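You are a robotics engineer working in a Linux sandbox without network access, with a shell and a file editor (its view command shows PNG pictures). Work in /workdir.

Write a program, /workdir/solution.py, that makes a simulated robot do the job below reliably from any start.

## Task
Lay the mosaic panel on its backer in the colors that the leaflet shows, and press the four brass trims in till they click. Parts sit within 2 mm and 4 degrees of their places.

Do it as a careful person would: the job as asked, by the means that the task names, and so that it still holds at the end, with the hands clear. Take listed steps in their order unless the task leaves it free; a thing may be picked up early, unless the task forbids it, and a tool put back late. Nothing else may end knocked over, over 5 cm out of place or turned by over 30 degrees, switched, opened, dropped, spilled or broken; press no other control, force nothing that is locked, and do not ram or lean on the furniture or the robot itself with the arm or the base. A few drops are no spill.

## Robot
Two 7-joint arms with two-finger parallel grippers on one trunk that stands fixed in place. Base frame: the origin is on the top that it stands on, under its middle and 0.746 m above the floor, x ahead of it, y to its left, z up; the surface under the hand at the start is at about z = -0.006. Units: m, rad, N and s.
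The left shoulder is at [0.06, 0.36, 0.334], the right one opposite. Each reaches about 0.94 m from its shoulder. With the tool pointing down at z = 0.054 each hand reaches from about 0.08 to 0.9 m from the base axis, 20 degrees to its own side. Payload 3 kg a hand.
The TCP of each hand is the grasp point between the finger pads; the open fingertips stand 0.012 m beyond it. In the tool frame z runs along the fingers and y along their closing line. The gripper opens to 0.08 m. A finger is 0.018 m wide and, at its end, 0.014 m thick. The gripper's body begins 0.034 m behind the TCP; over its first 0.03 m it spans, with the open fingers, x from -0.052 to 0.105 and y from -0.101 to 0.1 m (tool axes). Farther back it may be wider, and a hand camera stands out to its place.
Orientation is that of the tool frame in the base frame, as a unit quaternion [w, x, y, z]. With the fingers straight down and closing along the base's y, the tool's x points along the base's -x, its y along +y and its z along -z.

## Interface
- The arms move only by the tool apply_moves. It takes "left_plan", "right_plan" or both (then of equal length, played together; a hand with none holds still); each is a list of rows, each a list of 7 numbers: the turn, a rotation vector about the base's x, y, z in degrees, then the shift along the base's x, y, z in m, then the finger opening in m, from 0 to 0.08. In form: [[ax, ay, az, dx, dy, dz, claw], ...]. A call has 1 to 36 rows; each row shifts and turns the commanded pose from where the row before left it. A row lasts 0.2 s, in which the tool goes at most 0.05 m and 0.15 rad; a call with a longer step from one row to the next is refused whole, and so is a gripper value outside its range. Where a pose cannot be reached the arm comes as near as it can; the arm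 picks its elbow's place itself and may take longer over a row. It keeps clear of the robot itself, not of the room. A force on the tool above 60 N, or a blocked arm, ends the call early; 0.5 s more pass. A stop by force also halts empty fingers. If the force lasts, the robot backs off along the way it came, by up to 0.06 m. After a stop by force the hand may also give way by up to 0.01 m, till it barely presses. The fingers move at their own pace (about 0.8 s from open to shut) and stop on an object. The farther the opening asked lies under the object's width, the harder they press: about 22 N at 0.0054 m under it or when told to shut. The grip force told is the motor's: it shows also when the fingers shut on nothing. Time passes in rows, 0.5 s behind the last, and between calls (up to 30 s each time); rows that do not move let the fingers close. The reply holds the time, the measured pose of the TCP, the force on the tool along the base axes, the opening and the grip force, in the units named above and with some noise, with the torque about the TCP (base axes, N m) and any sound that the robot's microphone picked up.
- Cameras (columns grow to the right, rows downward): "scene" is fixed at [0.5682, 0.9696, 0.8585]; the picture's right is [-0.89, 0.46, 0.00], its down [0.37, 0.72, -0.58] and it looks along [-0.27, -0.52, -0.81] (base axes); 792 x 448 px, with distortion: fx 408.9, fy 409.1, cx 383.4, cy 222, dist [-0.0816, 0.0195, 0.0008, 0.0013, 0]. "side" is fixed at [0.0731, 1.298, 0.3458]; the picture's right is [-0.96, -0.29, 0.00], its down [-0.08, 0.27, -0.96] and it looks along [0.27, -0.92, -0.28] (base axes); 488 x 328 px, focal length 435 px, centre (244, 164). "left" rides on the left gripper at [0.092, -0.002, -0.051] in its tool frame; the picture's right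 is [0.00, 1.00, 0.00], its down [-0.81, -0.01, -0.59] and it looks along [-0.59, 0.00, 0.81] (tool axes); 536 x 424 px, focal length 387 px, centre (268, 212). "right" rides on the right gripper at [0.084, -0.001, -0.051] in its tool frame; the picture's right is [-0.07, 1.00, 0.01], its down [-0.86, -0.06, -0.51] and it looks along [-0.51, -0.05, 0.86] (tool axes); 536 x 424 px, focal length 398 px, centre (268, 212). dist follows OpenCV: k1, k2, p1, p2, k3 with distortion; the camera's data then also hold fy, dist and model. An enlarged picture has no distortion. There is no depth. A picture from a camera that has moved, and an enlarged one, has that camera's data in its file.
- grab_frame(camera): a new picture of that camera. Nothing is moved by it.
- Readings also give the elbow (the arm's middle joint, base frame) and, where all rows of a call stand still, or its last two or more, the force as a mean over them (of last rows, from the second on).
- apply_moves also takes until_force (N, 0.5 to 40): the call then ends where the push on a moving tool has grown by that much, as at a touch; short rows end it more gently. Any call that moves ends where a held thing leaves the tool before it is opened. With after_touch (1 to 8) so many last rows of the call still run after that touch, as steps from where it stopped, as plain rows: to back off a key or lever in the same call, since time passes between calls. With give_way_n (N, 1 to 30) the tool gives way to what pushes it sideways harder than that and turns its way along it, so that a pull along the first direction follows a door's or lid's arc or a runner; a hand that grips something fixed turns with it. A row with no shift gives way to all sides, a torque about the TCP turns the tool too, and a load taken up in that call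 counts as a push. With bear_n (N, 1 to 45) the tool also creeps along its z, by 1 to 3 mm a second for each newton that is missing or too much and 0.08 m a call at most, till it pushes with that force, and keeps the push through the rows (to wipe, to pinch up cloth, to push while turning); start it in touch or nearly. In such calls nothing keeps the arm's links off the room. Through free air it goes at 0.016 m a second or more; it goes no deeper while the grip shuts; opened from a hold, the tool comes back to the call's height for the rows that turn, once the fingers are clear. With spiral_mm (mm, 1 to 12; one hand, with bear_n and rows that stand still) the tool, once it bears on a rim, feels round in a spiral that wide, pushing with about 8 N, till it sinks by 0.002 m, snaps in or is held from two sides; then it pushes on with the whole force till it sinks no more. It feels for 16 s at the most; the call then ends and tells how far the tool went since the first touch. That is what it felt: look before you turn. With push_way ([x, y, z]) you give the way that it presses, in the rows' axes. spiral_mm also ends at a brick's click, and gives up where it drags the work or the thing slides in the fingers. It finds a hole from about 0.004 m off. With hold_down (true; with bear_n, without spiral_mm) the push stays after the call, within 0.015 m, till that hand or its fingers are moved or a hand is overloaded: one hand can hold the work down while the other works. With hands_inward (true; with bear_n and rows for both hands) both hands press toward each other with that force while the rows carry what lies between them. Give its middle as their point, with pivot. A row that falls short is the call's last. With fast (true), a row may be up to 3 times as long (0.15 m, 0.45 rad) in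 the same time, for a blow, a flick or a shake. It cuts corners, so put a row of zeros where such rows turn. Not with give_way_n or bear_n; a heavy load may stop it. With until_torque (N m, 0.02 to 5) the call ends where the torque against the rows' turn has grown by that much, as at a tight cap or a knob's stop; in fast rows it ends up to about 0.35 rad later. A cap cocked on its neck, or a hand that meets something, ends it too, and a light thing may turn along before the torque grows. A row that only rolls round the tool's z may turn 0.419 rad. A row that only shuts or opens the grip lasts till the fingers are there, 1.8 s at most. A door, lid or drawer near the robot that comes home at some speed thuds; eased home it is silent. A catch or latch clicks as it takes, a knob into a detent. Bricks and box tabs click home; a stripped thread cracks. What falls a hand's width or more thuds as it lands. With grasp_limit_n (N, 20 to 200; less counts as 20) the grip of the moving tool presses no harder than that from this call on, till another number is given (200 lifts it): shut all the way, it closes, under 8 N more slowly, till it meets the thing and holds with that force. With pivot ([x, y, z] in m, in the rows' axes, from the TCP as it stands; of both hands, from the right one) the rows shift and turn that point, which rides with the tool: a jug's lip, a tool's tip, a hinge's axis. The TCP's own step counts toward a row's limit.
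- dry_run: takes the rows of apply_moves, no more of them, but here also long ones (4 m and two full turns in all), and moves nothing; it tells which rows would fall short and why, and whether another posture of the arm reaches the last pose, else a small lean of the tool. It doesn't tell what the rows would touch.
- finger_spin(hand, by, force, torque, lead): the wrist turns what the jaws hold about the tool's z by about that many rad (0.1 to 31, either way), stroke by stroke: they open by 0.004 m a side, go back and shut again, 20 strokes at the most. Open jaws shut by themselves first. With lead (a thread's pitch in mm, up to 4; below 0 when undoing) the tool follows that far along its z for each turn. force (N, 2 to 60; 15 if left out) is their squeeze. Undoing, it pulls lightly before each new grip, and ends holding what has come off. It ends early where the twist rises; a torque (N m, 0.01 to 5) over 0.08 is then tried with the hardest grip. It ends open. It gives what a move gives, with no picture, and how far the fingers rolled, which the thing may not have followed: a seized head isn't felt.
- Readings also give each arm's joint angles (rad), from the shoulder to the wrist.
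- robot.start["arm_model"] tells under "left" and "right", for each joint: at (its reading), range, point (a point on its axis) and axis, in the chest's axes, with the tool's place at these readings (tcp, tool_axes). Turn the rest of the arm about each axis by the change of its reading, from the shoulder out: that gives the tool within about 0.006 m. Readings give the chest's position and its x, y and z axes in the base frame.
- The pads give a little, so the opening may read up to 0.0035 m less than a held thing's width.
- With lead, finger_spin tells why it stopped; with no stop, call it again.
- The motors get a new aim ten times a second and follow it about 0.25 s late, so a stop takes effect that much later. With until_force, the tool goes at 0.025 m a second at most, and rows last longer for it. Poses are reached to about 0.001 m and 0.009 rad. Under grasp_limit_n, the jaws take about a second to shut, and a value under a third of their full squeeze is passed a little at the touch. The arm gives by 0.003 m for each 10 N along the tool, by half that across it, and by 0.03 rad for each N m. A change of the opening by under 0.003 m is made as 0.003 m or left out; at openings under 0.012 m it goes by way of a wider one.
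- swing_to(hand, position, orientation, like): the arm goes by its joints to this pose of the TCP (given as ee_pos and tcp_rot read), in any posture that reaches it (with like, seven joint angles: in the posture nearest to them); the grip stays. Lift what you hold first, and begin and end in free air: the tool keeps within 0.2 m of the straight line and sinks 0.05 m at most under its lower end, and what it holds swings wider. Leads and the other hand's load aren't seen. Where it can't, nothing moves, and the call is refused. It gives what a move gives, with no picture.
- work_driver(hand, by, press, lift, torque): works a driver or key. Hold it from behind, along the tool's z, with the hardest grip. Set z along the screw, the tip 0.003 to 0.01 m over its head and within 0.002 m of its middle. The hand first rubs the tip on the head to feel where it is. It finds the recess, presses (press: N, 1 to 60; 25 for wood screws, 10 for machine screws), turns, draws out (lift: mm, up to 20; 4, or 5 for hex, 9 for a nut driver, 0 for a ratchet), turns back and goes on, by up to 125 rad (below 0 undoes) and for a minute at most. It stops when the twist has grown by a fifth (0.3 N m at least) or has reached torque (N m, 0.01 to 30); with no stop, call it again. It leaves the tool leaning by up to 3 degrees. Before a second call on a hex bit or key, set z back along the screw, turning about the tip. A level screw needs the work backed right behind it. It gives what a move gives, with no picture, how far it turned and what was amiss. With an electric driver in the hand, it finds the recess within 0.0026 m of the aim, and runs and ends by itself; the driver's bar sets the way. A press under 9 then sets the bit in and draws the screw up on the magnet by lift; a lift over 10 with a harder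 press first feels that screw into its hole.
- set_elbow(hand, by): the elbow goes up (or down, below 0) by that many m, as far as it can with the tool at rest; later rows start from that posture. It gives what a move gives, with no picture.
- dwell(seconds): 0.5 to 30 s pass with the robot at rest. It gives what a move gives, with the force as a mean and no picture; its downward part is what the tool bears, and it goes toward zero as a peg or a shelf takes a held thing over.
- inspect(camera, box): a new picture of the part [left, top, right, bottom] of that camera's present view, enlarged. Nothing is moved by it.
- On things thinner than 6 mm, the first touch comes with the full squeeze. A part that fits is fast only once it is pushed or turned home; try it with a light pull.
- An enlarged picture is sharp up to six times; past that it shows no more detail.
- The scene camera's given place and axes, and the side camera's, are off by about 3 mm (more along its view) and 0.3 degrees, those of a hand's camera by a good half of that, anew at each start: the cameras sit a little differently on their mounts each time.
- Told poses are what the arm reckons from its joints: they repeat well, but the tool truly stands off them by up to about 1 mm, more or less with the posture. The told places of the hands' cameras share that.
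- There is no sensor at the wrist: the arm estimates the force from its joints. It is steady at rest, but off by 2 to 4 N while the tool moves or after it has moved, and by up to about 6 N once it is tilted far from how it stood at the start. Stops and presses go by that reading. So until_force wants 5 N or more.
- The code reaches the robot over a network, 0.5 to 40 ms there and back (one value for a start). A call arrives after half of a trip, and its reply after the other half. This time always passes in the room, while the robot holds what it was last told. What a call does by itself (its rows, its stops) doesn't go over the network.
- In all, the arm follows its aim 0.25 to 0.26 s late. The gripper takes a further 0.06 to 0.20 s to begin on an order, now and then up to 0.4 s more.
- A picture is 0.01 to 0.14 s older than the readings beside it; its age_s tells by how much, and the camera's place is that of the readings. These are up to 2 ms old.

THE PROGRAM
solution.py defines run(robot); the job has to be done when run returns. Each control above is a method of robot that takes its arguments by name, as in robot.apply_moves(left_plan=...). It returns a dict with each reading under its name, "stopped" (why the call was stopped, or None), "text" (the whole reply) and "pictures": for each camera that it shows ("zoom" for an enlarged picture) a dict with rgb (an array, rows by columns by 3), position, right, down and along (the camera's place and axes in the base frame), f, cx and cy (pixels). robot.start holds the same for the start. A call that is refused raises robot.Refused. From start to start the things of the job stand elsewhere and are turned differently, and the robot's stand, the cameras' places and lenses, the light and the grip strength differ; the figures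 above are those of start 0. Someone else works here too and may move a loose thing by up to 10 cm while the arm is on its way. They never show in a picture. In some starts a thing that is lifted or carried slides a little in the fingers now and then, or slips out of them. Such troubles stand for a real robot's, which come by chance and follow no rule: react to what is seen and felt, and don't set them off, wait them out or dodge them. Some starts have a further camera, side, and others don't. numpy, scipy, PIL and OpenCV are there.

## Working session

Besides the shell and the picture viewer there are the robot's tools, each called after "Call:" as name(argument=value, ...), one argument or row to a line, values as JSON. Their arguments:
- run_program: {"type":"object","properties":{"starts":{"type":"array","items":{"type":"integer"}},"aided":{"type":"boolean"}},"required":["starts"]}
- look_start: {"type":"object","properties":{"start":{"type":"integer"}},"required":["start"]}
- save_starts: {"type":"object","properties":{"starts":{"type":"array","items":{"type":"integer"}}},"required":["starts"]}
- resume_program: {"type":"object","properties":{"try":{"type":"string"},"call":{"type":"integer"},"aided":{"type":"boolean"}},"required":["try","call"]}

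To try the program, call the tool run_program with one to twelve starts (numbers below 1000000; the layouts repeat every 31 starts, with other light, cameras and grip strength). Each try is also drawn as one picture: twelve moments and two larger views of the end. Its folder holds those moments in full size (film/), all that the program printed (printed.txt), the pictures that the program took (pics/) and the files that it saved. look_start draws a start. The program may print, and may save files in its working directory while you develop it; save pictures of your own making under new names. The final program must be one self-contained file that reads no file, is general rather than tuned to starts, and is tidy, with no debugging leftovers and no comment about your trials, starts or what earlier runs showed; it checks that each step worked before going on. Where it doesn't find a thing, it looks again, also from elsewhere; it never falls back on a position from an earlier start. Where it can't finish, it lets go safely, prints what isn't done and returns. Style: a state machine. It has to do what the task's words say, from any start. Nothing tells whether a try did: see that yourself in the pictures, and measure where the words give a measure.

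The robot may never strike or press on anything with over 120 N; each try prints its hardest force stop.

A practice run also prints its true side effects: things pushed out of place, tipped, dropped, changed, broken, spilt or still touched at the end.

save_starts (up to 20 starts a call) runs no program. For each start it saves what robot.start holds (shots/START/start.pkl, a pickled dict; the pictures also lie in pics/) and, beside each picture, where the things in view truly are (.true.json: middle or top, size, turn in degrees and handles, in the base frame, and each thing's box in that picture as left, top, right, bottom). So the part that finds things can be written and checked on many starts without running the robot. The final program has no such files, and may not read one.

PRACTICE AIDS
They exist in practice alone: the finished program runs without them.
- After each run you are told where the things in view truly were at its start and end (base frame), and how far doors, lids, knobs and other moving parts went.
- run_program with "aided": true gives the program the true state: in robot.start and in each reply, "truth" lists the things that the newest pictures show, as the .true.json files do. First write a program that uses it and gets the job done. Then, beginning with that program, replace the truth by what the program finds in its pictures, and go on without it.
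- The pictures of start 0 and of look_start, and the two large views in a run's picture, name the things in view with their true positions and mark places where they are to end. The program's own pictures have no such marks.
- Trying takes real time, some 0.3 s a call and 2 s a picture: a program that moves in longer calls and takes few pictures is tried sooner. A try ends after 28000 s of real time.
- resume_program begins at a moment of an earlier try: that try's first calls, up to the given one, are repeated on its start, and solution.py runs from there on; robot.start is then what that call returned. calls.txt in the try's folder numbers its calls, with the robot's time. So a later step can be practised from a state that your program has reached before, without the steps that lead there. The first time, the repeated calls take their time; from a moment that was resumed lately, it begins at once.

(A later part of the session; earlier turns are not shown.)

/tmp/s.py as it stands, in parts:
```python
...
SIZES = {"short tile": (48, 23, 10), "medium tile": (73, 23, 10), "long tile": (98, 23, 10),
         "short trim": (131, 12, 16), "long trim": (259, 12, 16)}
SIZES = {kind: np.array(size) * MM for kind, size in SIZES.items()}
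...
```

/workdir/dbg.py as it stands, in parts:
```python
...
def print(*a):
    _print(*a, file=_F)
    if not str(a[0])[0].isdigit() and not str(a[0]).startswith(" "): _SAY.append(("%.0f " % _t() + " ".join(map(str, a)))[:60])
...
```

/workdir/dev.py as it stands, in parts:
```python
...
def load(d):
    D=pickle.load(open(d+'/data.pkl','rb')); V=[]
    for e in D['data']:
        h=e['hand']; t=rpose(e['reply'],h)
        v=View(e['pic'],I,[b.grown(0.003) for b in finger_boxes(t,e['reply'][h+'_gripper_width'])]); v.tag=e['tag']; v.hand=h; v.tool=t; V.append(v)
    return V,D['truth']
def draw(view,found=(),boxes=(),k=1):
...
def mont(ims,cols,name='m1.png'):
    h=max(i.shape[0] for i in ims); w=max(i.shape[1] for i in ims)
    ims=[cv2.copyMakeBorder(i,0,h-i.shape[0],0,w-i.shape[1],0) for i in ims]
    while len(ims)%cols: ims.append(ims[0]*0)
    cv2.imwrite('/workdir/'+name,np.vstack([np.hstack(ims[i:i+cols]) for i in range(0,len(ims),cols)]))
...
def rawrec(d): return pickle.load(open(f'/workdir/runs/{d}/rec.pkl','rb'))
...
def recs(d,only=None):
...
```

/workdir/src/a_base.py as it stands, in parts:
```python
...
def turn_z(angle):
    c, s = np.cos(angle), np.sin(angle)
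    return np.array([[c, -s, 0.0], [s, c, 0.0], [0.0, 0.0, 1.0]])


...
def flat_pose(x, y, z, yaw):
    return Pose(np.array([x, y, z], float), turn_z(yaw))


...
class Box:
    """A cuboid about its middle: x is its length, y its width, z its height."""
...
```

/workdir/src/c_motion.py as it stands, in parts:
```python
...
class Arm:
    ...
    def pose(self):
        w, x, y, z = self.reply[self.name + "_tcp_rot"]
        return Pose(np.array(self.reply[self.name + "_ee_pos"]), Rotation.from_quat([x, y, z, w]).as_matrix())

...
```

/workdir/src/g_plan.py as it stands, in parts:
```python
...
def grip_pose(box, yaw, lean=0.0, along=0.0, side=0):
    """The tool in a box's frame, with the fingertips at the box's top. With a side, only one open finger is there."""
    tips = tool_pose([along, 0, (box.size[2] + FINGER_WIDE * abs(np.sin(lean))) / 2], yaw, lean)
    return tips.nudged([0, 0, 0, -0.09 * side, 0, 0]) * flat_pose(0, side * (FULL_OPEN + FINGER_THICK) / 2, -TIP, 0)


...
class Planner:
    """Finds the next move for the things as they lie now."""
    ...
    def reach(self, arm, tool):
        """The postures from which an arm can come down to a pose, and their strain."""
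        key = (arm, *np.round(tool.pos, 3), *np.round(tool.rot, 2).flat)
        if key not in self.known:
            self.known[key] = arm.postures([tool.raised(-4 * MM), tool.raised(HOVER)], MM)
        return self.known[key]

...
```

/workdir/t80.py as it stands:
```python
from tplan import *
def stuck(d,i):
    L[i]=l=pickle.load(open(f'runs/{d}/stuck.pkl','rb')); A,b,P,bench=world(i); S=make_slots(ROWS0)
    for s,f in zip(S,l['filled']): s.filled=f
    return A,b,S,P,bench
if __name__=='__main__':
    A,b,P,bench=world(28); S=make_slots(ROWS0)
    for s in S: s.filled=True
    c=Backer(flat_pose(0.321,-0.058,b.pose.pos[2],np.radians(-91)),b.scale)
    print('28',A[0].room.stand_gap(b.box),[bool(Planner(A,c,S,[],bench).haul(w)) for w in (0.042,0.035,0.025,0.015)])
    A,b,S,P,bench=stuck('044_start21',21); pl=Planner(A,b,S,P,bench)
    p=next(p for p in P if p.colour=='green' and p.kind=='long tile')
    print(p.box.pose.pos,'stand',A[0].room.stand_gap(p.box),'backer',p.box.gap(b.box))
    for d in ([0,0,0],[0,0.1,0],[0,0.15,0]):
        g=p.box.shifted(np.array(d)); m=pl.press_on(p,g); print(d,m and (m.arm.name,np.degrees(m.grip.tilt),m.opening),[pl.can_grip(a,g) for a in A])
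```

```bash
cd /workdir && cat > t97.py <<'E'
from dev import *
R=rawrec('047_start223'); V=recs(R,[51,53,54,55]); ims=[draw(v,boxes=[v.part] if v.part else []) for v in V]
print([ (t['centre'],t['yaw']) for t in V[0].truth if t['name']=='medium white tile'], V[0].part.pose.pos, np.degrees(V[0].part.pose.yaw))
mont(ims,2)
for e in pickle.load(open('runs/047_start223/sw.pkl','rb')):
    if 596<e['t']<626: print('%.1f'%e['t'],e['hand'],np.round(e['position'],3),np.round(e['like'],2),'q1' in e and (e['q1']-e['like']).round(2))
E
python t97.py; awk '$2>605 && $2<630' runs/047_start223/calls.txt | tr '\n' ';'; grep -h -A7 "pick None medium tile \[0.17" runs/04[56]_start{223,68}/log.txt 2>/dev/null | cut -c1-120
```

```text
[([0.171, 0.271, -0.004], -60.0)] [ 0.1697  0.271  -0.0044] 119.92907156260296
599.5 left [0.368 0.235 0.167] [-0.17 -0.39  0.66  2.91  0.44  0.59 -0.82] [ 0.02  0.01 -0.03 -0.   -0.02  0.    0.01]
602.3 left [0.412 0.302 0.251] [-0.7  -0.72  0.89  2.74  0.65  1.01 -0.79] [ 0.05  0.04 -0.05  0.   -0.05 -0.02  0.04]
603.8 left [0.447 0.556 0.377] [-0.98 -0.44  0.42  2.37  0.3   1.16 -1.03] [ 0.03  0.   -0.03  0.   -0.01 -0.    0.  ]
605.9 left [0.194 0.841 0.446] [-1.3  -0.2   0.    2.    0.    1.34 -1.3 ] [ 0.08  0.   -0.07 -0.   -0.01  0.    0.01]
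608.1 right [ 0.492 -0.488  0.396] [-0.68 -0.38  0.33  2.28  0.2   1.19 -1.3 ] [-0.  0. -0. -0.  0.  0. -0.]
610.7 right [ 0.383 -0.126  0.304] [-0.11 -0.55  0.7   2.57  0.4   1.05 -1.31] [ 0.04  0.02 -0.04  0.   -0.03 -0.01  0.02]
613.1 right [0.181 0.237 0.095] [ 0.83  0.56  0.53  2.19  0.32  0.17 -1.15] [ 0.01 -0.   -0.01 -0.    0.    0.    0.01]
616.4 right [0.178 0.258 0.035] [ 0.98  0.72  0.37  2.04 -0.02  0.21 -0.83] [-0.01  0.    0.01 -0.   -0.02  0.    0.01]
395 605.9 s swing_to;396 608.1 s swing_to;397 610.7 s swing_to;398 613.1 s swing_to;399 615.7 s swing_to;400 616.4 s apply_moves;401 616.4 s grab_frame;402 617.7 s swing_to;403 621.9 s apply_moves;404 622.6 s apply_moves;405 623.7 s apply_moves;406 624.6 s apply_moves;407 626.0 s apply_moves;408 626.7 s apply_moves;409 628.1 s apply_moves;410 628.8 s apply_moves; 483.0 CHOOSE right pick None medium tile [0.17  0.271] [ 0.04  -0.055] lean 18 cost 0.9 cpu 1.6
 483.0 pick
    #43 box 0.74 d [1.3 2.8 0. ] [-0.   0.   4.9]
    touch 2.6 over table, 8.6 over lowest
    width -1.1
 508.6 put
    touch 4.5 over table, 7.9 over lowest
 517.8 CHOOSE right pick white medium tile of step 4 medium tile [0.21  0.216] [ 0.135 -0.283] lean 0 cost 0.5 cpu 0.1
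--
 559.0 CHOOSE right pick None medium tile [0.17  0.271] [0.06  0.005] lean 18 cost 1.1 cpu 2.0 
 559.0 pick
    #53 box 0.48 d [ 0.  -1.3  0. ] [0.  0.  0.1]
 578.5 CHOOSE left pick None medium tile [0.175 0.264] [ 0.055 -0.008] lean 0 cost 3.8 cpu 1.3 
 578.5 pick
    #54 box 0.73 d [-0.4  2.7  0. ] [0.  0.  4.8]
 597.1 CHOOSE right pick None medium tile [0.171 0.271] [0.059 0.005] lean 18 cost 1.1 cpu 1.9 
 597.1 pick
    #55 box 0.73 d [2.9 0.4 0. ] [ 0.  0. -0.]
    touch 3.0 over table, 9.0 over lowest
    width -1.0
 620.3 put
    touch 5.8 over table, 8.9 over lowest
 629.0 CHOOSE right pick white medium tile of step 4 medium tile [0.23  0.276] [ 0.118 -0.34 ] lean 0 cost 0.7 cpu 0.1 
```

View /workdir/m1.png

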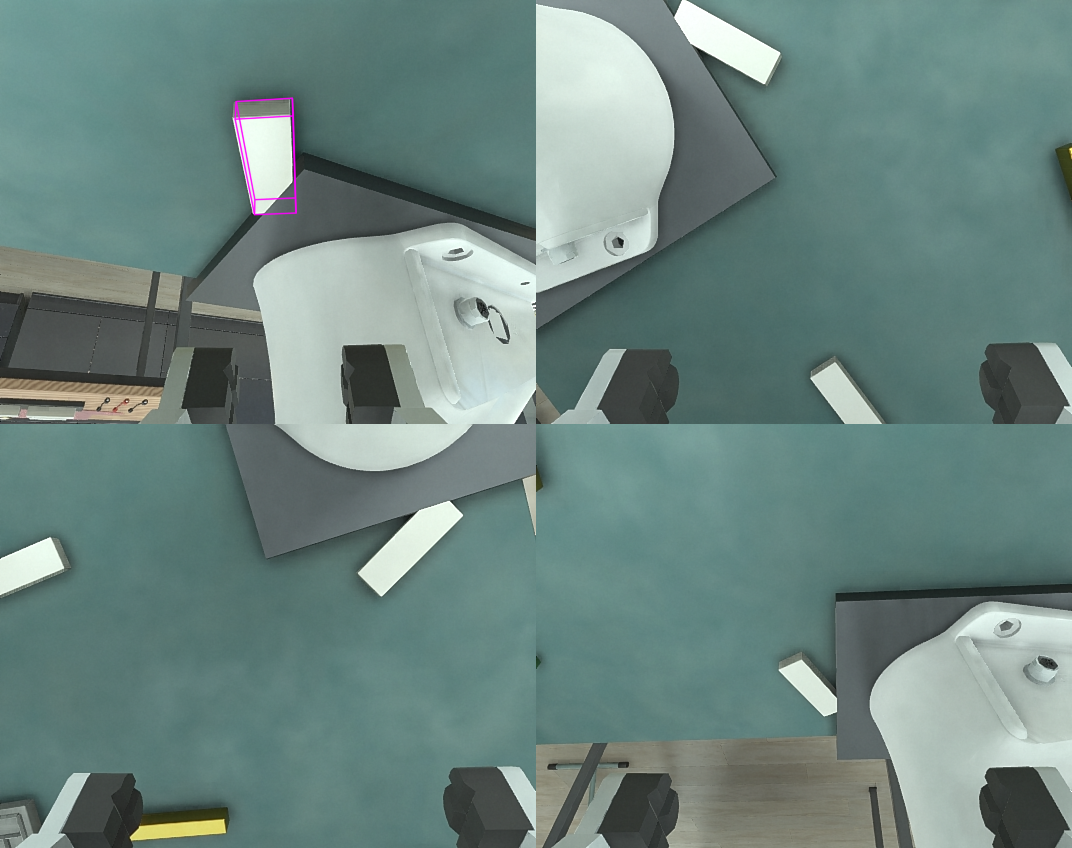

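```bash
cd /workdir && cat > t98.py <<'E'
from t80 import *
A,b,S,P,bench=stuck('047_start223',6); z=b.pose.pos[2]; size=SIZES['short tile']*b.scale
for bearing in (0,-45):
  u=turn_z(np.radians(bearing))[:,0]; res=[]
  for side,lean in itertools.product((0,1,-1),(-42,-39,-35,-28,-20,0,18,20)):
    best=[]
    for yaw in np.radians(np.arange(0,360,15)):
        ok=None
        for d in np.arange(0.15,0.1,-0.004):
            box=Box(flat_pose(*(np.array([0.06,0.36,z+size[2]/2])+d*u),np.radians(bearing)),size); pl=Planner(A,b,S,[],bench)
            if any(len(pl.reach(a,box.pose*grip_pose(box,yaw,np.radians(lean),0,side))[0]) for a in A): ok=d
            else: break
        if ok: best.append((round(ok,3).item(),int(round(np.degrees(yaw)))))
    if best: print(bearing,side,lean,sorted(best)[:5])
E
python t98.py
```

```text
0 0 18 [(0.146, 15), (0.146, 30), (0.146, 330), (0.146, 345), (0.15, 0)]
0 1 -35 [(0.142, 135), (0.146, 150)]
0 1 -28 [(0.138, 150), (0.146, 135)]
0 1 -20 [(0.146, 150)]
0 1 0 [(0.15, 15)]
0 1 18 [(0.13, 15), (0.142, 0), (0.142, 30)]
0 1 20 [(0.126, 15), (0.138, 0), (0.142, 30), (0.15, 345)]
0 -1 -35 [(0.146, 195), (0.146, 210)]
0 -1 -28 [(0.138, 210), (0.146, 225)]
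0 -1 -20 [(0.146, 210)]
0 -1 18 [(0.142, 330)]
0 -1 20 [(0.142, 330)]
-45 0 18 [(0.146, 30), (0.146, 330), (0.15, 0), (0.15, 15), (0.15, 345)]
-45 1 -35 [(0.13, 150), (0.142, 135), (0.146, 165)]
-45 1 -28 [(0.138, 150), (0.146, 135)]
-45 1 -20 [(0.146, 150)]
-45 1 18 [(0.13, 15), (0.142, 0), (0.142, 30)]
-45 1 20 [(0.126, 15), (0.138, 0), (0.142, 30), (0.15, 345)]
-45 -1 -35 [(0.13, 210), (0.142, 225), (0.146, 195)]
-45 -1 -28 [(0.138, 210), (0.146, 225)]
-45 -1 -20 [(0.146, 210)]
-45 -1 0 [(0.15, 345)]
-45 -1 18 [(0.13, 345), (0.142, 0), (0.142, 330)]
-45 -1 20 [(0.126, 345), (0.138, 0), (0.142, 330), (0.15, 15)]
```

```bash
cd /workdir && wc -l src/*.py && cat src/g_plan.py
```

```text
   153 src/a_base.py
   119 src/b_kin.py
   343 src/c_motion.py
   126 src/d_kit.py
   380 src/e_vision.py
   209 src/f_find.py
   347 src/g_plan.py
   553 src/h_job.py
  2230 total
# --------------------------------------------------------------------------
# Planning: which part goes in next, and what has to be moved for it
# --------------------------------------------------------------------------

SPACING = 24 * MM                 # round a part that is put down
LAG = 7 * MM                      # the backer follows the fingers that slide it within so much
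LEANS = np.radians([0, -20, 18, -28])
ALL_ROUND = np.radians(np.arange(0, 360, 45))
SIDEWAYS = np.radians([90, -90])
STAND_OFF = flat_pose(0, 0, -0.045, 0)            # from here a hand reaches for a part that the other one holds
TIPPING = np.radians(29)          # a tile that leans this far on its edge falls onto its face


@dataclass(frozen=True, eq=False)
class Move:
    """An arm takes a part to a goal on the table or in a slot, or drags a part or (with no part) the backer."""
    arm: Arm
    part: Part | None
    grip: Pose                    # the tool in the frame of the thing's box
    goal: Box
    start: np.ndarray             # the posture over the thing
    end: np.ndarray               # the posture over the goal
    cost: float
    slot: Slot | None = None
    drags: bool = False
    opening: float = 0.0          # of the fingers while they drag
    tips: bool = False            # the part is tipped over at the goal
    then: "Move | None" = None    # the other arm takes the part over at the goal


def grip_pose(box, yaw, lean=0.0, along=0.0, side=0):
    """The tool in a box's frame, with the fingertips at the box's top. With a side, only one open finger is there."""
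    tips = tool_pose([along, 0, (box.size[2] + FINGER_WIDE * abs(np.sin(lean))) / 2], yaw, lean)
    return tips.nudged([0, 0, 0, -0.09 * side, 0, 0]) * flat_pose(0, side * (FULL_OPEN + FINGER_THICK) / 2, -TIP, 0)


def square_grips(box, along=0.0):
    return [grip_pose(box, yaw, along=along) for yaw in (0, np.pi)]


def grip_span(box, grip):
    return float(np.abs(grip.rot[:, 1]) @ box.size)


def finger_room(box, grip):
    """The patch of table that the open fingers need."""
    size = np.array([FINGER_WIDE + 0.04 * np.sin(grip.tilt), grip_span(box, grip) + 2 * (PLAY + FINGER_THICK), 0])
    return Box(box.pose * flat_pose(*grip.pos, grip.yaw), size).grown(1.5 * MM)


def half_turns(box):
    return [box, Box(box.pose * flat_pose(0, 0, 0, np.pi), box.size)]


def sweep(box, goal):
    way = goal.pose.pos - box.pose.pos
    count = int(np.linalg.norm(way) / 0.01) + 1
    return [box.shifted(way * step / count) for step in range(1, count + 1)]


def meets(box, others, margin=0.0):
    return any(box.gap(other) < margin for other in others
               if math.dist(box.pose.pos[:2], other.pose.pos[:2]) < box.radius + other.radius + 2 * margin)


def easiest(moves):
    return min(filter(None, moves), key=lambda move: move.cost, default=None)


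class Planner:
    """Finds the next move for the things as they lie now."""

    def __init__(self, arms, backer, slots, parts, bench):
        self.arms, self.backer, self.slots, self.parts, self.bench = arms, backer, slots, parts, bench
        self.room = arms[0].room
        self.known = {}

    def reach(self, arm, tool):
        """The postures from which an arm can come down to a pose, and their strain."""
        key = (arm, *np.round(tool.pos, 3), *np.round(tool.rot, 2).flat)
            self.known[key] = arm.postures([tool.raised(-4 * MM), tool.raised(HOVER)], MM)

    def can_grip(self, arm, box):
        return any(len(self.reach(arm, way.pose * grip_pose(box, 0))[0]) for way in half_turns(box))

    def layers(self, slot, backer):
        """The arms that can lay a part into the slot."""
        return [arm for arm in self.arms if self.can_grip(arm, backer.seat(slot))]

    def link(self, arm, part, grip, goal, **more):
        """The move that brings a part or the backer to a goal in the easiest postures, or None."""
        pose = (part or self.backer).box.pose
        starts, start_strain = self.reach(arm, (Pose(pose.pos, goal.pose.rot) if more.get("drags") else pose) * grip)
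        ends, end_strain = self.reach(arm, goal.pose * grip) if len(starts) else (starts, start_strain)
        if not len(ends):
            return None
        apart = np.abs(starts[:, None] - ends).max(2)
        cost = (start_strain + 0.2 * np.abs(starts - arm.joints).max(1))[:, None] + end_strain + 0.6 * apart
        i, j = np.unravel_index(cost.argmin(), cost.shape)
        if more.get("drags") and (apart[i, j] > 0.9 or arm.clearance(np.linspace(starts[i], ends[j], 9)).min() < 0):
            return None
        return Move(arm, part, grip, goal, starts[i], ends[j], cost[i, j], **more)

    def links(self, arms, part, grips, goals, **more):
        return filter(None, (self.link(arm, part, grip, goal, **more)
                             for goal in goals for arm in arms for grip in grips))

    def best(self, part, grips, goals, **more):
        return easiest(self.links(self.arms, part, grips, goals, **more))

    def others(self, part):
        return [self.backer.box] + [other.box for other in self.parts if other is not part]

    def next_move(self, slots):
        """The next move toward filling one of these slots, or None."""
        ready = [slot for slot in slots if self.layers(slot, self.backer)]
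        if not ready:
            return self.first_step(lambda: self.slides(slots))
        pairs = [(part, slot) for slot in ready for part in self.parts if part.fits(slot)]
        if not pairs:
            raise Setback(f"no {ready[0]} is to be seen")
        moves = [self.best(part, square_grips(part.box), half_turns(self.backer.seat(slot)), slot=slot)
                 for part, slot in pairs if not meets(finger_room(part.box, grip_pose(part.box, 0)), self.others(part))]
        return easiest(moves) or self.first_step(
            lambda: (way for part, slot in pairs for way in self.shifts(part, self.layers(slot, self.backer), [])))

    # Parts that have fallen onto other things

    def hold(self, part, grip):
        """How far the open fingers get down beside a part, from its top."""
        solids = self.others(part) + self.backer.laid(self.slots)
        pads = finger_boxes(part.box.pose * grip, grip_span(part.box, grip) + 2 * PLAY)[:2]
        return min(pad.bottom - max([self.room.table] + [box.top for box in solids if box.gap(pad) < PLAY])
                   for pad in pads)

    def rescue(self, part, slots, tried):
        """The next move for a stray part after so many that failed, or None."""
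        return next(itertools.islice(itertools.cycle(filter(None, self.rescues(part, slots))), tried, None), None)

    def rescues(self, part, slots):
        """What can be done with a stray part, the best first: nudge it home, right it, lift, drag or shove it."""
        box, flat, on_table = part.box, part.box.levelled(), part.box.bottom < self.room.table + MM and part.on_side
        if part.upside_down:
            yield self.hand_over(part, 2) or self.hand_over(part, 1)
            return
        for slot in filter(part.fits, slots):
            for seat in half_turns(self.backer.seat(slot)):
                if np.abs(seat.corners() - box.corners()).max() < 5.5 * MM and not part.on_side:
                    yield self.press_on(part, seat, slot)
        if on_table:
            yield easiest(itertools.islice(self.tippings(part), 12)) if part.kind in TILES else self.hand_over(part, 1)
        lifts = (move for hold in (5, 3, 1.8) for move, _ in self.carries(part, self.arms, [], hold * MM))
        yield next(lifts, None)
        if on_table:
            drags = itertools.islice(self.drags(part, self.arms, []), 20)
            yield min(drags, key=lambda way: len(self.blockers(part, way[1])), default=[None])[0]
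        in_a_pocket = self.backer.box.contains(box.corners() + 2 * MM * UP).sum() == 4
        ways = [] if in_a_pocket or on_table else 14 * MM * np.vstack([flat.pose.rot.T[:2], -flat.pose.rot.T[:2]])
        outward = box.pose.pos - self.backer.pose.pos
        for way in sorted(ways, key=lambda way: way @ (box.pose.rot[:, 2] + 0.12 * outward / np.linalg.norm(outward))):
            yield self.press_on(part, flat.shifted(way))

    def tippings(self, part):
        """Moves that stand a tile where the hand has room to tip it over, toward the y of the goal."""
        tall = [box for box in self.others(part) if box.top > self.room.table + 12 * MM]
        for spot in self.spots(part, [], part.box.size):
            for goal in half_turns(spot):
                if meets(Box(goal.pose * flat_pose(0, 0.1, 0, 0), np.array([0.09, 0.08, 0])), tall):
                    continue
                for move in self.links(self.arms, part, square_grips(part.box), [goal], tips=True):
                    tipped = (goal.pose.nudged([0, 0.02, 0, -TIPPING, 0, 0]) * move.grip).raised(HOVER)
                    if move.arm.posture(tipped, move.end) is not None:
                        yield move

    def hand_over(self, trim, count):
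        """The move that rolls a trim by quarter turns, or None.

        For each of them, one hand holds it up and the other takes it by its other two faces.
        """
        meeting = 0.3, np.clip(self.bench.pose.pos[1], -0.16, 0.16), self.room.table + 0.18
        spots = itertools.islice(self.spots(trim, [], (trim.box.rolled(1) if count % 2 else trim.box).size), 0, 90, 9)
        goals = [way for spot in spots for way in half_turns(spot)]

        def can_meet(give, take):
            ready = take.arm.posture(take.part.box.pose * take.grip * STAND_OFF, take.start)
            return ready is not None and take.arm.clearance([ready, take.start], give.end).min() > 0

        def passes(arms, part, along, side, left):
            grips = [grip for grip in square_grips(part.box, along) if self.hold(part, grip) > 5 * MM]
            ways = [Box(flat_pose(*meeting, heading).nudged([0, 0, 0, side * np.pi / 4, 0, 0]), part.box.size)
                    for heading in ALL_ROUND]
            for give in sorted(self.links(arms, part, grips, ways if left else goals), key=lambda move: move.cost):
                if not left:
                    yield give
                    continue
                takes = passes([give.arm.other], replace(part, box=give.goal.rolled(-side)), -along, side, left - 1)
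                if take := next((take for take in takes if can_meet(give, take)), None):
                    yield replace(give, then=take, cost=give.cost + take.cost)

        return easiest(move for along, side in itertools.product((-0.042, 0.042), (-1, 1))
                       for move in itertools.islice(passes(self.arms, trim, along, side, count), 4))

    # Making room. A way is a move with the patches of table that have to be free for it.

    def first_step(self, ways):
        """The first move of the least blocked way. As a last resort, what is dragged pushes the blockers along."""
        for spare in range(5):
            if move := self.unblock(ways(), spare, [], []):
                return move
        return next((move for move, _ in ways() if move.drags), None)

    def blockers(self, part, patches):
        return tuple(other for other in self.parts if other is not part and meets(other.box, patches))

    def unblock(self, ways, spare, keep_free, waiting):
        """The first move of the first of the ways for which no more than spare other parts have to be moved."""
        tried = set()
        for move, patches in ways:
            blockers = self.blockers(move.part, patches)
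            if not blockers:
                return move
            if len(blockers) <= spare and blockers not in tried and not set(blockers) & set(waiting):
                tried.add(blockers)
                steps = [self.unblock(self.shifts(part, self.arms, keep_free + patches), spare - len(blockers),
                                      keep_free + patches, [*waiting, move.part]) for part in blockers]
                if all(steps):
                    return steps[0]
        return None

    def shifts(self, part, takers, keep_free):
        """Ways to bring a part to where one of the takers can grip it squarely."""
        yield from self.carries(part, takers, keep_free)
        yield from self.drags(part, takers, keep_free)
        for crowd in (1, 2):
            yield from itertools.islice(self.carries(part, takers, keep_free, crowd=crowd), 3)

    def spots(self, part, keep_free, size, crowd=0):
        """Places on the table for a part, as boxes of that size, the nearest first; crowd other parts lie there now."""
        points = grid(self.bench.pose, *self.bench.size[:2] / 2, 0.02).reshape(-1, 3)
        fixed = [self.backer.box] + [Box(flat_pose(*arm.model.shoulder, 0), np.full(3, 0.17)) for arm in self.arms]
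        for point in sorted(points, key=lambda point: np.linalg.norm(point - part.box.pose.pos)):
            for yaw in (0, np.pi / 2):
                box = Box(Pose(point + size[2] / 2 * UP, turn_z(self.backer.pose.yaw + yaw)), size)
                inside = np.abs(self.bench.pose.to_local(box.corners()))[:, :2] < self.bench.size[:2] / 2
                if (inside.all() and self.room.stand_gap(box) > 0.05 and self.room.inside(box.corners()).min() > 0.08
                        and not meets(box, fixed, SPACING) and not meets(box, keep_free, 6 * MM)
                        and len(self.blockers(part, [box.grown(SPACING)])) == crowd):
                    yield box

    def resting_places(self, arm):
        """Free spots where an arm can lay down what it holds, each with the posture over it."""
        held = Part("", Box(arm.pose * arm.load.pose, arm.load.size))
        for spot in self.spots(held, [], held.box.size):
            for goal in half_turns(spot):
                for q in arm.postures([(goal.pose * arm.load.pose.inverse()).raised(by) for by in (0, HOVER)])[0][:1]:
                    yield goal, q

    def carries(self, part, takers, keep_free, hold=0.0, crowd=0):
        box = part.box
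        alongs = np.array([0, 0.5, -0.5, 1, -1]) * (box.size[0] / 2 - 0.012)
        spots = None
        for lean, along in itertools.product(LEANS, alongs):
            by_the_ends = along == 0 and box.size[0] + 2 * PLAY < FULL_OPEN
            for yaw in (0, np.pi / 2) if by_the_ends else (0,):
                grips = [grip_pose(box, way, lean, along) for way in (yaw, yaw + np.pi)]
                patches = [finger_room(box, grip) for grip in grips]
                hindered = self.hold(part, grips[0]) < hold if part.stray else meets(self.backer.box, patches)
                if hindered or not self.best(part, grips, [box]):
                    continue
                spots = spots or list(self.spots(part, keep_free, box.size, crowd))
                moves = (self.best(part, grips, half_turns(spot)) for spot in spots
                         if any(self.can_grip(arm, spot) for arm in takers))
                if move := easiest(itertools.islice(filter(None, moves), 8)):
                    yield move, [*patches, move.goal.grown(SPACING)]

    def press_on(self, part, goal, slot=None):
        """The move that drags a part to a goal under the fingertips, or None."""
        for side, along, lean in [*itertools.product((0, 1, -1), (0, 0.3, -0.3), LEANS),
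                                  *itertools.product((1, -1), (0.38, -0.38), np.radians([-28, -35]))]:
            grips = [grip_pose(goal, yaw, lean, along * goal.size[0], side) for yaw in ALL_ROUND]
            if move := self.best(part, grips, [goal], slot=slot, drags=True, opening=abs(side) * FULL_OPEN):
                return move
        return None

    def lanes(self, box, headings):
        """Goals to which a box can slide straight, clear of the backer, each with the patches on the way."""
        outside = max(0.0, self.bench.gap(Box(box.pose, 0 * UP)))
        to_backer = min(2 * MM, box.gap(self.backer.box) - MM)
        to_stands = min(8 * MM, self.room.stand_gap(box) - 3 * MM)
        for distance, heading in itertools.product((0.012, 0.025, 0.04, 0.06, 0.09, 0.12, 0.16, 0.2, 0.25), headings):
            goal = box.shifted(distance * turn_z(heading)[:, 0])
            if (self.room.stand_gap(goal) > to_stands and self.bench.gap(Box(goal.pose, 0 * UP)) <= outside
                    and not meets(self.backer.box, patches := sweep(box, goal), to_backer)):
                yield goal, patches

    def straight_drags(self, part, takers, keep_free):
        arms = takers if any(self.can_grip(arm, part.box) for arm in takers) else self.arms
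        for goal, patches in self.lanes(part.box, part.box.pose.yaw + ALL_ROUND):
            fingers = finger_room(goal, grip_pose(goal, 0)).grown(4 * MM)
            if (self.room.stand_gap(goal) > 0.02 and not meets(self.backer.box, [goal, fingers], 2 * MM)
                    and not meets(goal, keep_free, 6 * MM) and any(self.can_grip(arm, goal) for arm in arms)
                    and (move := self.press_on(part, goal))):
                yield move, [*patches, fingers]

    def drags(self, part, takers, keep_free):
        """Ways to drag a part to where it can be gripped: straight there or, failing that, first to a corner."""
        yield from self.straight_drags(part, takers, keep_free)
        if not keep_free and not any(self.straight_drags(part, takers, [])):
            headings = np.append(part.box.pose.yaw + ALL_ROUND, self.backer.pose.yaw + np.radians(range(0, 360, 15)))
            for corner, patches in self.lanes(part.box, headings):
                move = self.press_on(part, corner)
                if move and any(self.straight_drags(replace(part, box=corner), takers, [])):
                    yield move, patches

    def footholds(self, side):
        """Points of the backer from which the fingertips cannot slip far toward that side.

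        In an empty pocket a rib stops them, in an empty channel the tiles, and on the outer row a trim.
        """
        for slot in self.slots:
            free = SIZES[slot.kind][0] / 2 - FINGER_THICK - 2 * PLAY
            if slot.kind in TILES and not slot.filled:
                yield np.clip(0, slot.x - free, slot.x + free) * self.backer.scale, slot.y * self.backer.scale
            elif slot.kind == "long trim" and slot.filled == (slot.y * side > 0):
                yield 0, np.sign(slot.y) * FIELD[1] / 2 * self.backer.scale - side * (FINGER_WIDE / 2 + MM)

    def haul(self, way):
        """The move that slides the backer across its rows, or None. Pulled on its middle line it stays straight."""
        goal, side, moves = self.backer.changed([0, way, 0, 0, 0]).box, np.sign(way), []
        for (x, y), lean in itertools.product(self.footholds(side), (0, -0.13, 0.13)):
            grips = [grip_pose(goal, yaw, lean).shifted([x, y, 0]) for yaw in SIDEWAYS]
            if move := self.best(None, grips, [goal], drags=True):
                moves.append(replace(move, cost=move.cost + 8 * abs(lean) + 100 * abs(x) - 8 * side * y))
        return easiest(moves)

    def slides(self, slots):
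        """Ways to slide the backer so that the hand has room over the slots: over all, else over one."""
        for enough, far, side in itertools.product((all, any), np.arange(1, 8) * 0.01, (-1, 1)):
            stops = [self.backer.changed([0, side * (far + more), 0, 0, 0]) for more in (0, LAG)]
            if (self.room.stand_gap(stops[1].box) > min(5 * MM, self.room.stand_gap(self.backer.box))
                    and enough(all(self.layers(slot, stop) for stop in stops) for slot in slots)
                    and (move := self.haul(side * (far + LAG)))):
                yield move, [patch.grown(2 * MM) for patch in sweep(self.backer.box, move.goal)]
```

```bash
cd /workdir && cat t80.py t82.py t98.py build.sh ed.py
```

```text
from tplan import *
def stuck(d,i):
    L[i]=l=pickle.load(open(f'runs/{d}/stuck.pkl','rb')); A,b,P,bench=world(i); S=make_slots(ROWS0)
    for s,f in zip(S,l['filled']): s.filled=f
    return A,b,S,P,bench
if __name__=='__main__':
    A,b,P,bench=world(28); S=make_slots(ROWS0)
    for s in S: s.filled=True
    c=Backer(flat_pose(0.321,-0.058,b.pose.pos[2],np.radians(-91)),b.scale)
    print('28',A[0].room.stand_gap(b.box),[bool(Planner(A,c,S,[],bench).haul(w)) for w in (0.042,0.035,0.025,0.015)])
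    A,b,S,P,bench=stuck('044_start21',21); pl=Planner(A,b,S,P,bench)
    p=next(p for p in P if p.colour=='green' and p.kind=='long tile')
    print(p.box.pose.pos,'stand',A[0].room.stand_gap(p.box),'backer',p.box.gap(b.box))
    for d in ([0,0,0],[0,0.1,0],[0,0.15,0]):
        g=p.box.shifted(np.array(d)); m=pl.press_on(p,g); print(d,m and (m.arm.name,np.degrees(m.grip.tilt),m.opening),[pl.can_grip(a,g) for a in A])
from t80 import *
A,b,S,P,bench=stuck('044_start21',21)
def go(A,b,S,P,bench,n=6,v=True):
    for k in range(n):
        o=[s for s in S if not s.filled]; t=time.time()
        try: m=Planner(A,b,S,P,bench).next_move([s for s in o if s.step==o[0].step])
        except Setback as e: v and print('FAIL',e); return None
        box=m.part.box if m.part else b.box
        v and print(m.arm.name,'drag' if m.drags else 'carry',m.slot,m.part and (m.part.colour+' '+m.part.kind),box.pose.pos[:2].round(3),(m.goal.pose.pos-box.pose.pos)[:2].round(3),'lean %.0f cost %.1f'%(np.degrees(m.grip.tilt),m.cost),'%.1fs'%(time.time()-t))
        if m.slot: return k
        elif m.part: m.part.box=m.goal
        else: b=Backer(b.pose.shifted(m.goal.pose.pos-box.pose.pos),b.scale)
if __name__=='__main__':
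    print(b.pose.pos,b.pose.yaw,A[0].room.foot_y,A[0].room.foot_x)
    go(A,b,S,P,bench)
from t80 import *
A,b,S,P,bench=stuck('047_start223',6); z=b.pose.pos[2]; size=SIZES['short tile']*b.scale
for bearing in (0,-45):
  u=turn_z(np.radians(bearing))[:,0]; res=[]
  for side,lean in itertools.product((0,1,-1),(-42,-39,-35,-28,-20,0,18,20)):
    best=[]
    for yaw in np.radians(np.arange(0,360,15)):
        ok=None
        for d in np.arange(0.15,0.1,-0.004):
            box=Box(flat_pose(*(np.array([0.06,0.36,z+size[2]/2])+d*u),np.radians(bearing)),size); pl=Planner(A,b,S,[],bench)
            if any(len(pl.reach(a,box.pose*grip_pose(box,yaw,np.radians(lean),0,side))[0]) for a in A): ok=d
            else: break
        if ok: best.append((round(ok,3).item(),int(round(np.degrees(yaw)))))
    if best: print(bearing,side,lean,sorted(best)[:5])
#!/bin/bash
# usage: build.sh [drop rate] [stop]
cd /workdir; cat src/*.py dbg.py | sed "s/^_DROP = .*/_DROP = ${1:-0.0}/; s/^_STOP = .*/_STOP = ${2:-25}/; s/^_PUSH = .*/_PUSH = ${3:-0}/" > solution.py; python -c "import solution"; python -m pyflakes solution.py 2>/dev/null | head
def ed(f,*pairs):
    f='/workdir/'+f; s=open(f).read()
    for a,b in zip(pairs[::2],pairs[1::2]):
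        assert s.count(a)==1,(s.count(a),a)
        s=s.replace(a,b)
    open(f,'w').write(s)
def cut(f,a,b,new):
    f='/workdir/'+f; s=open(f).read(); assert s.count(a)==1,(s.count(a),a)
    i=s.index(a); j=s.index(b,i+1) if b else len(s)
    open(f,'w').write(s[:i]+new+s[j:])
```

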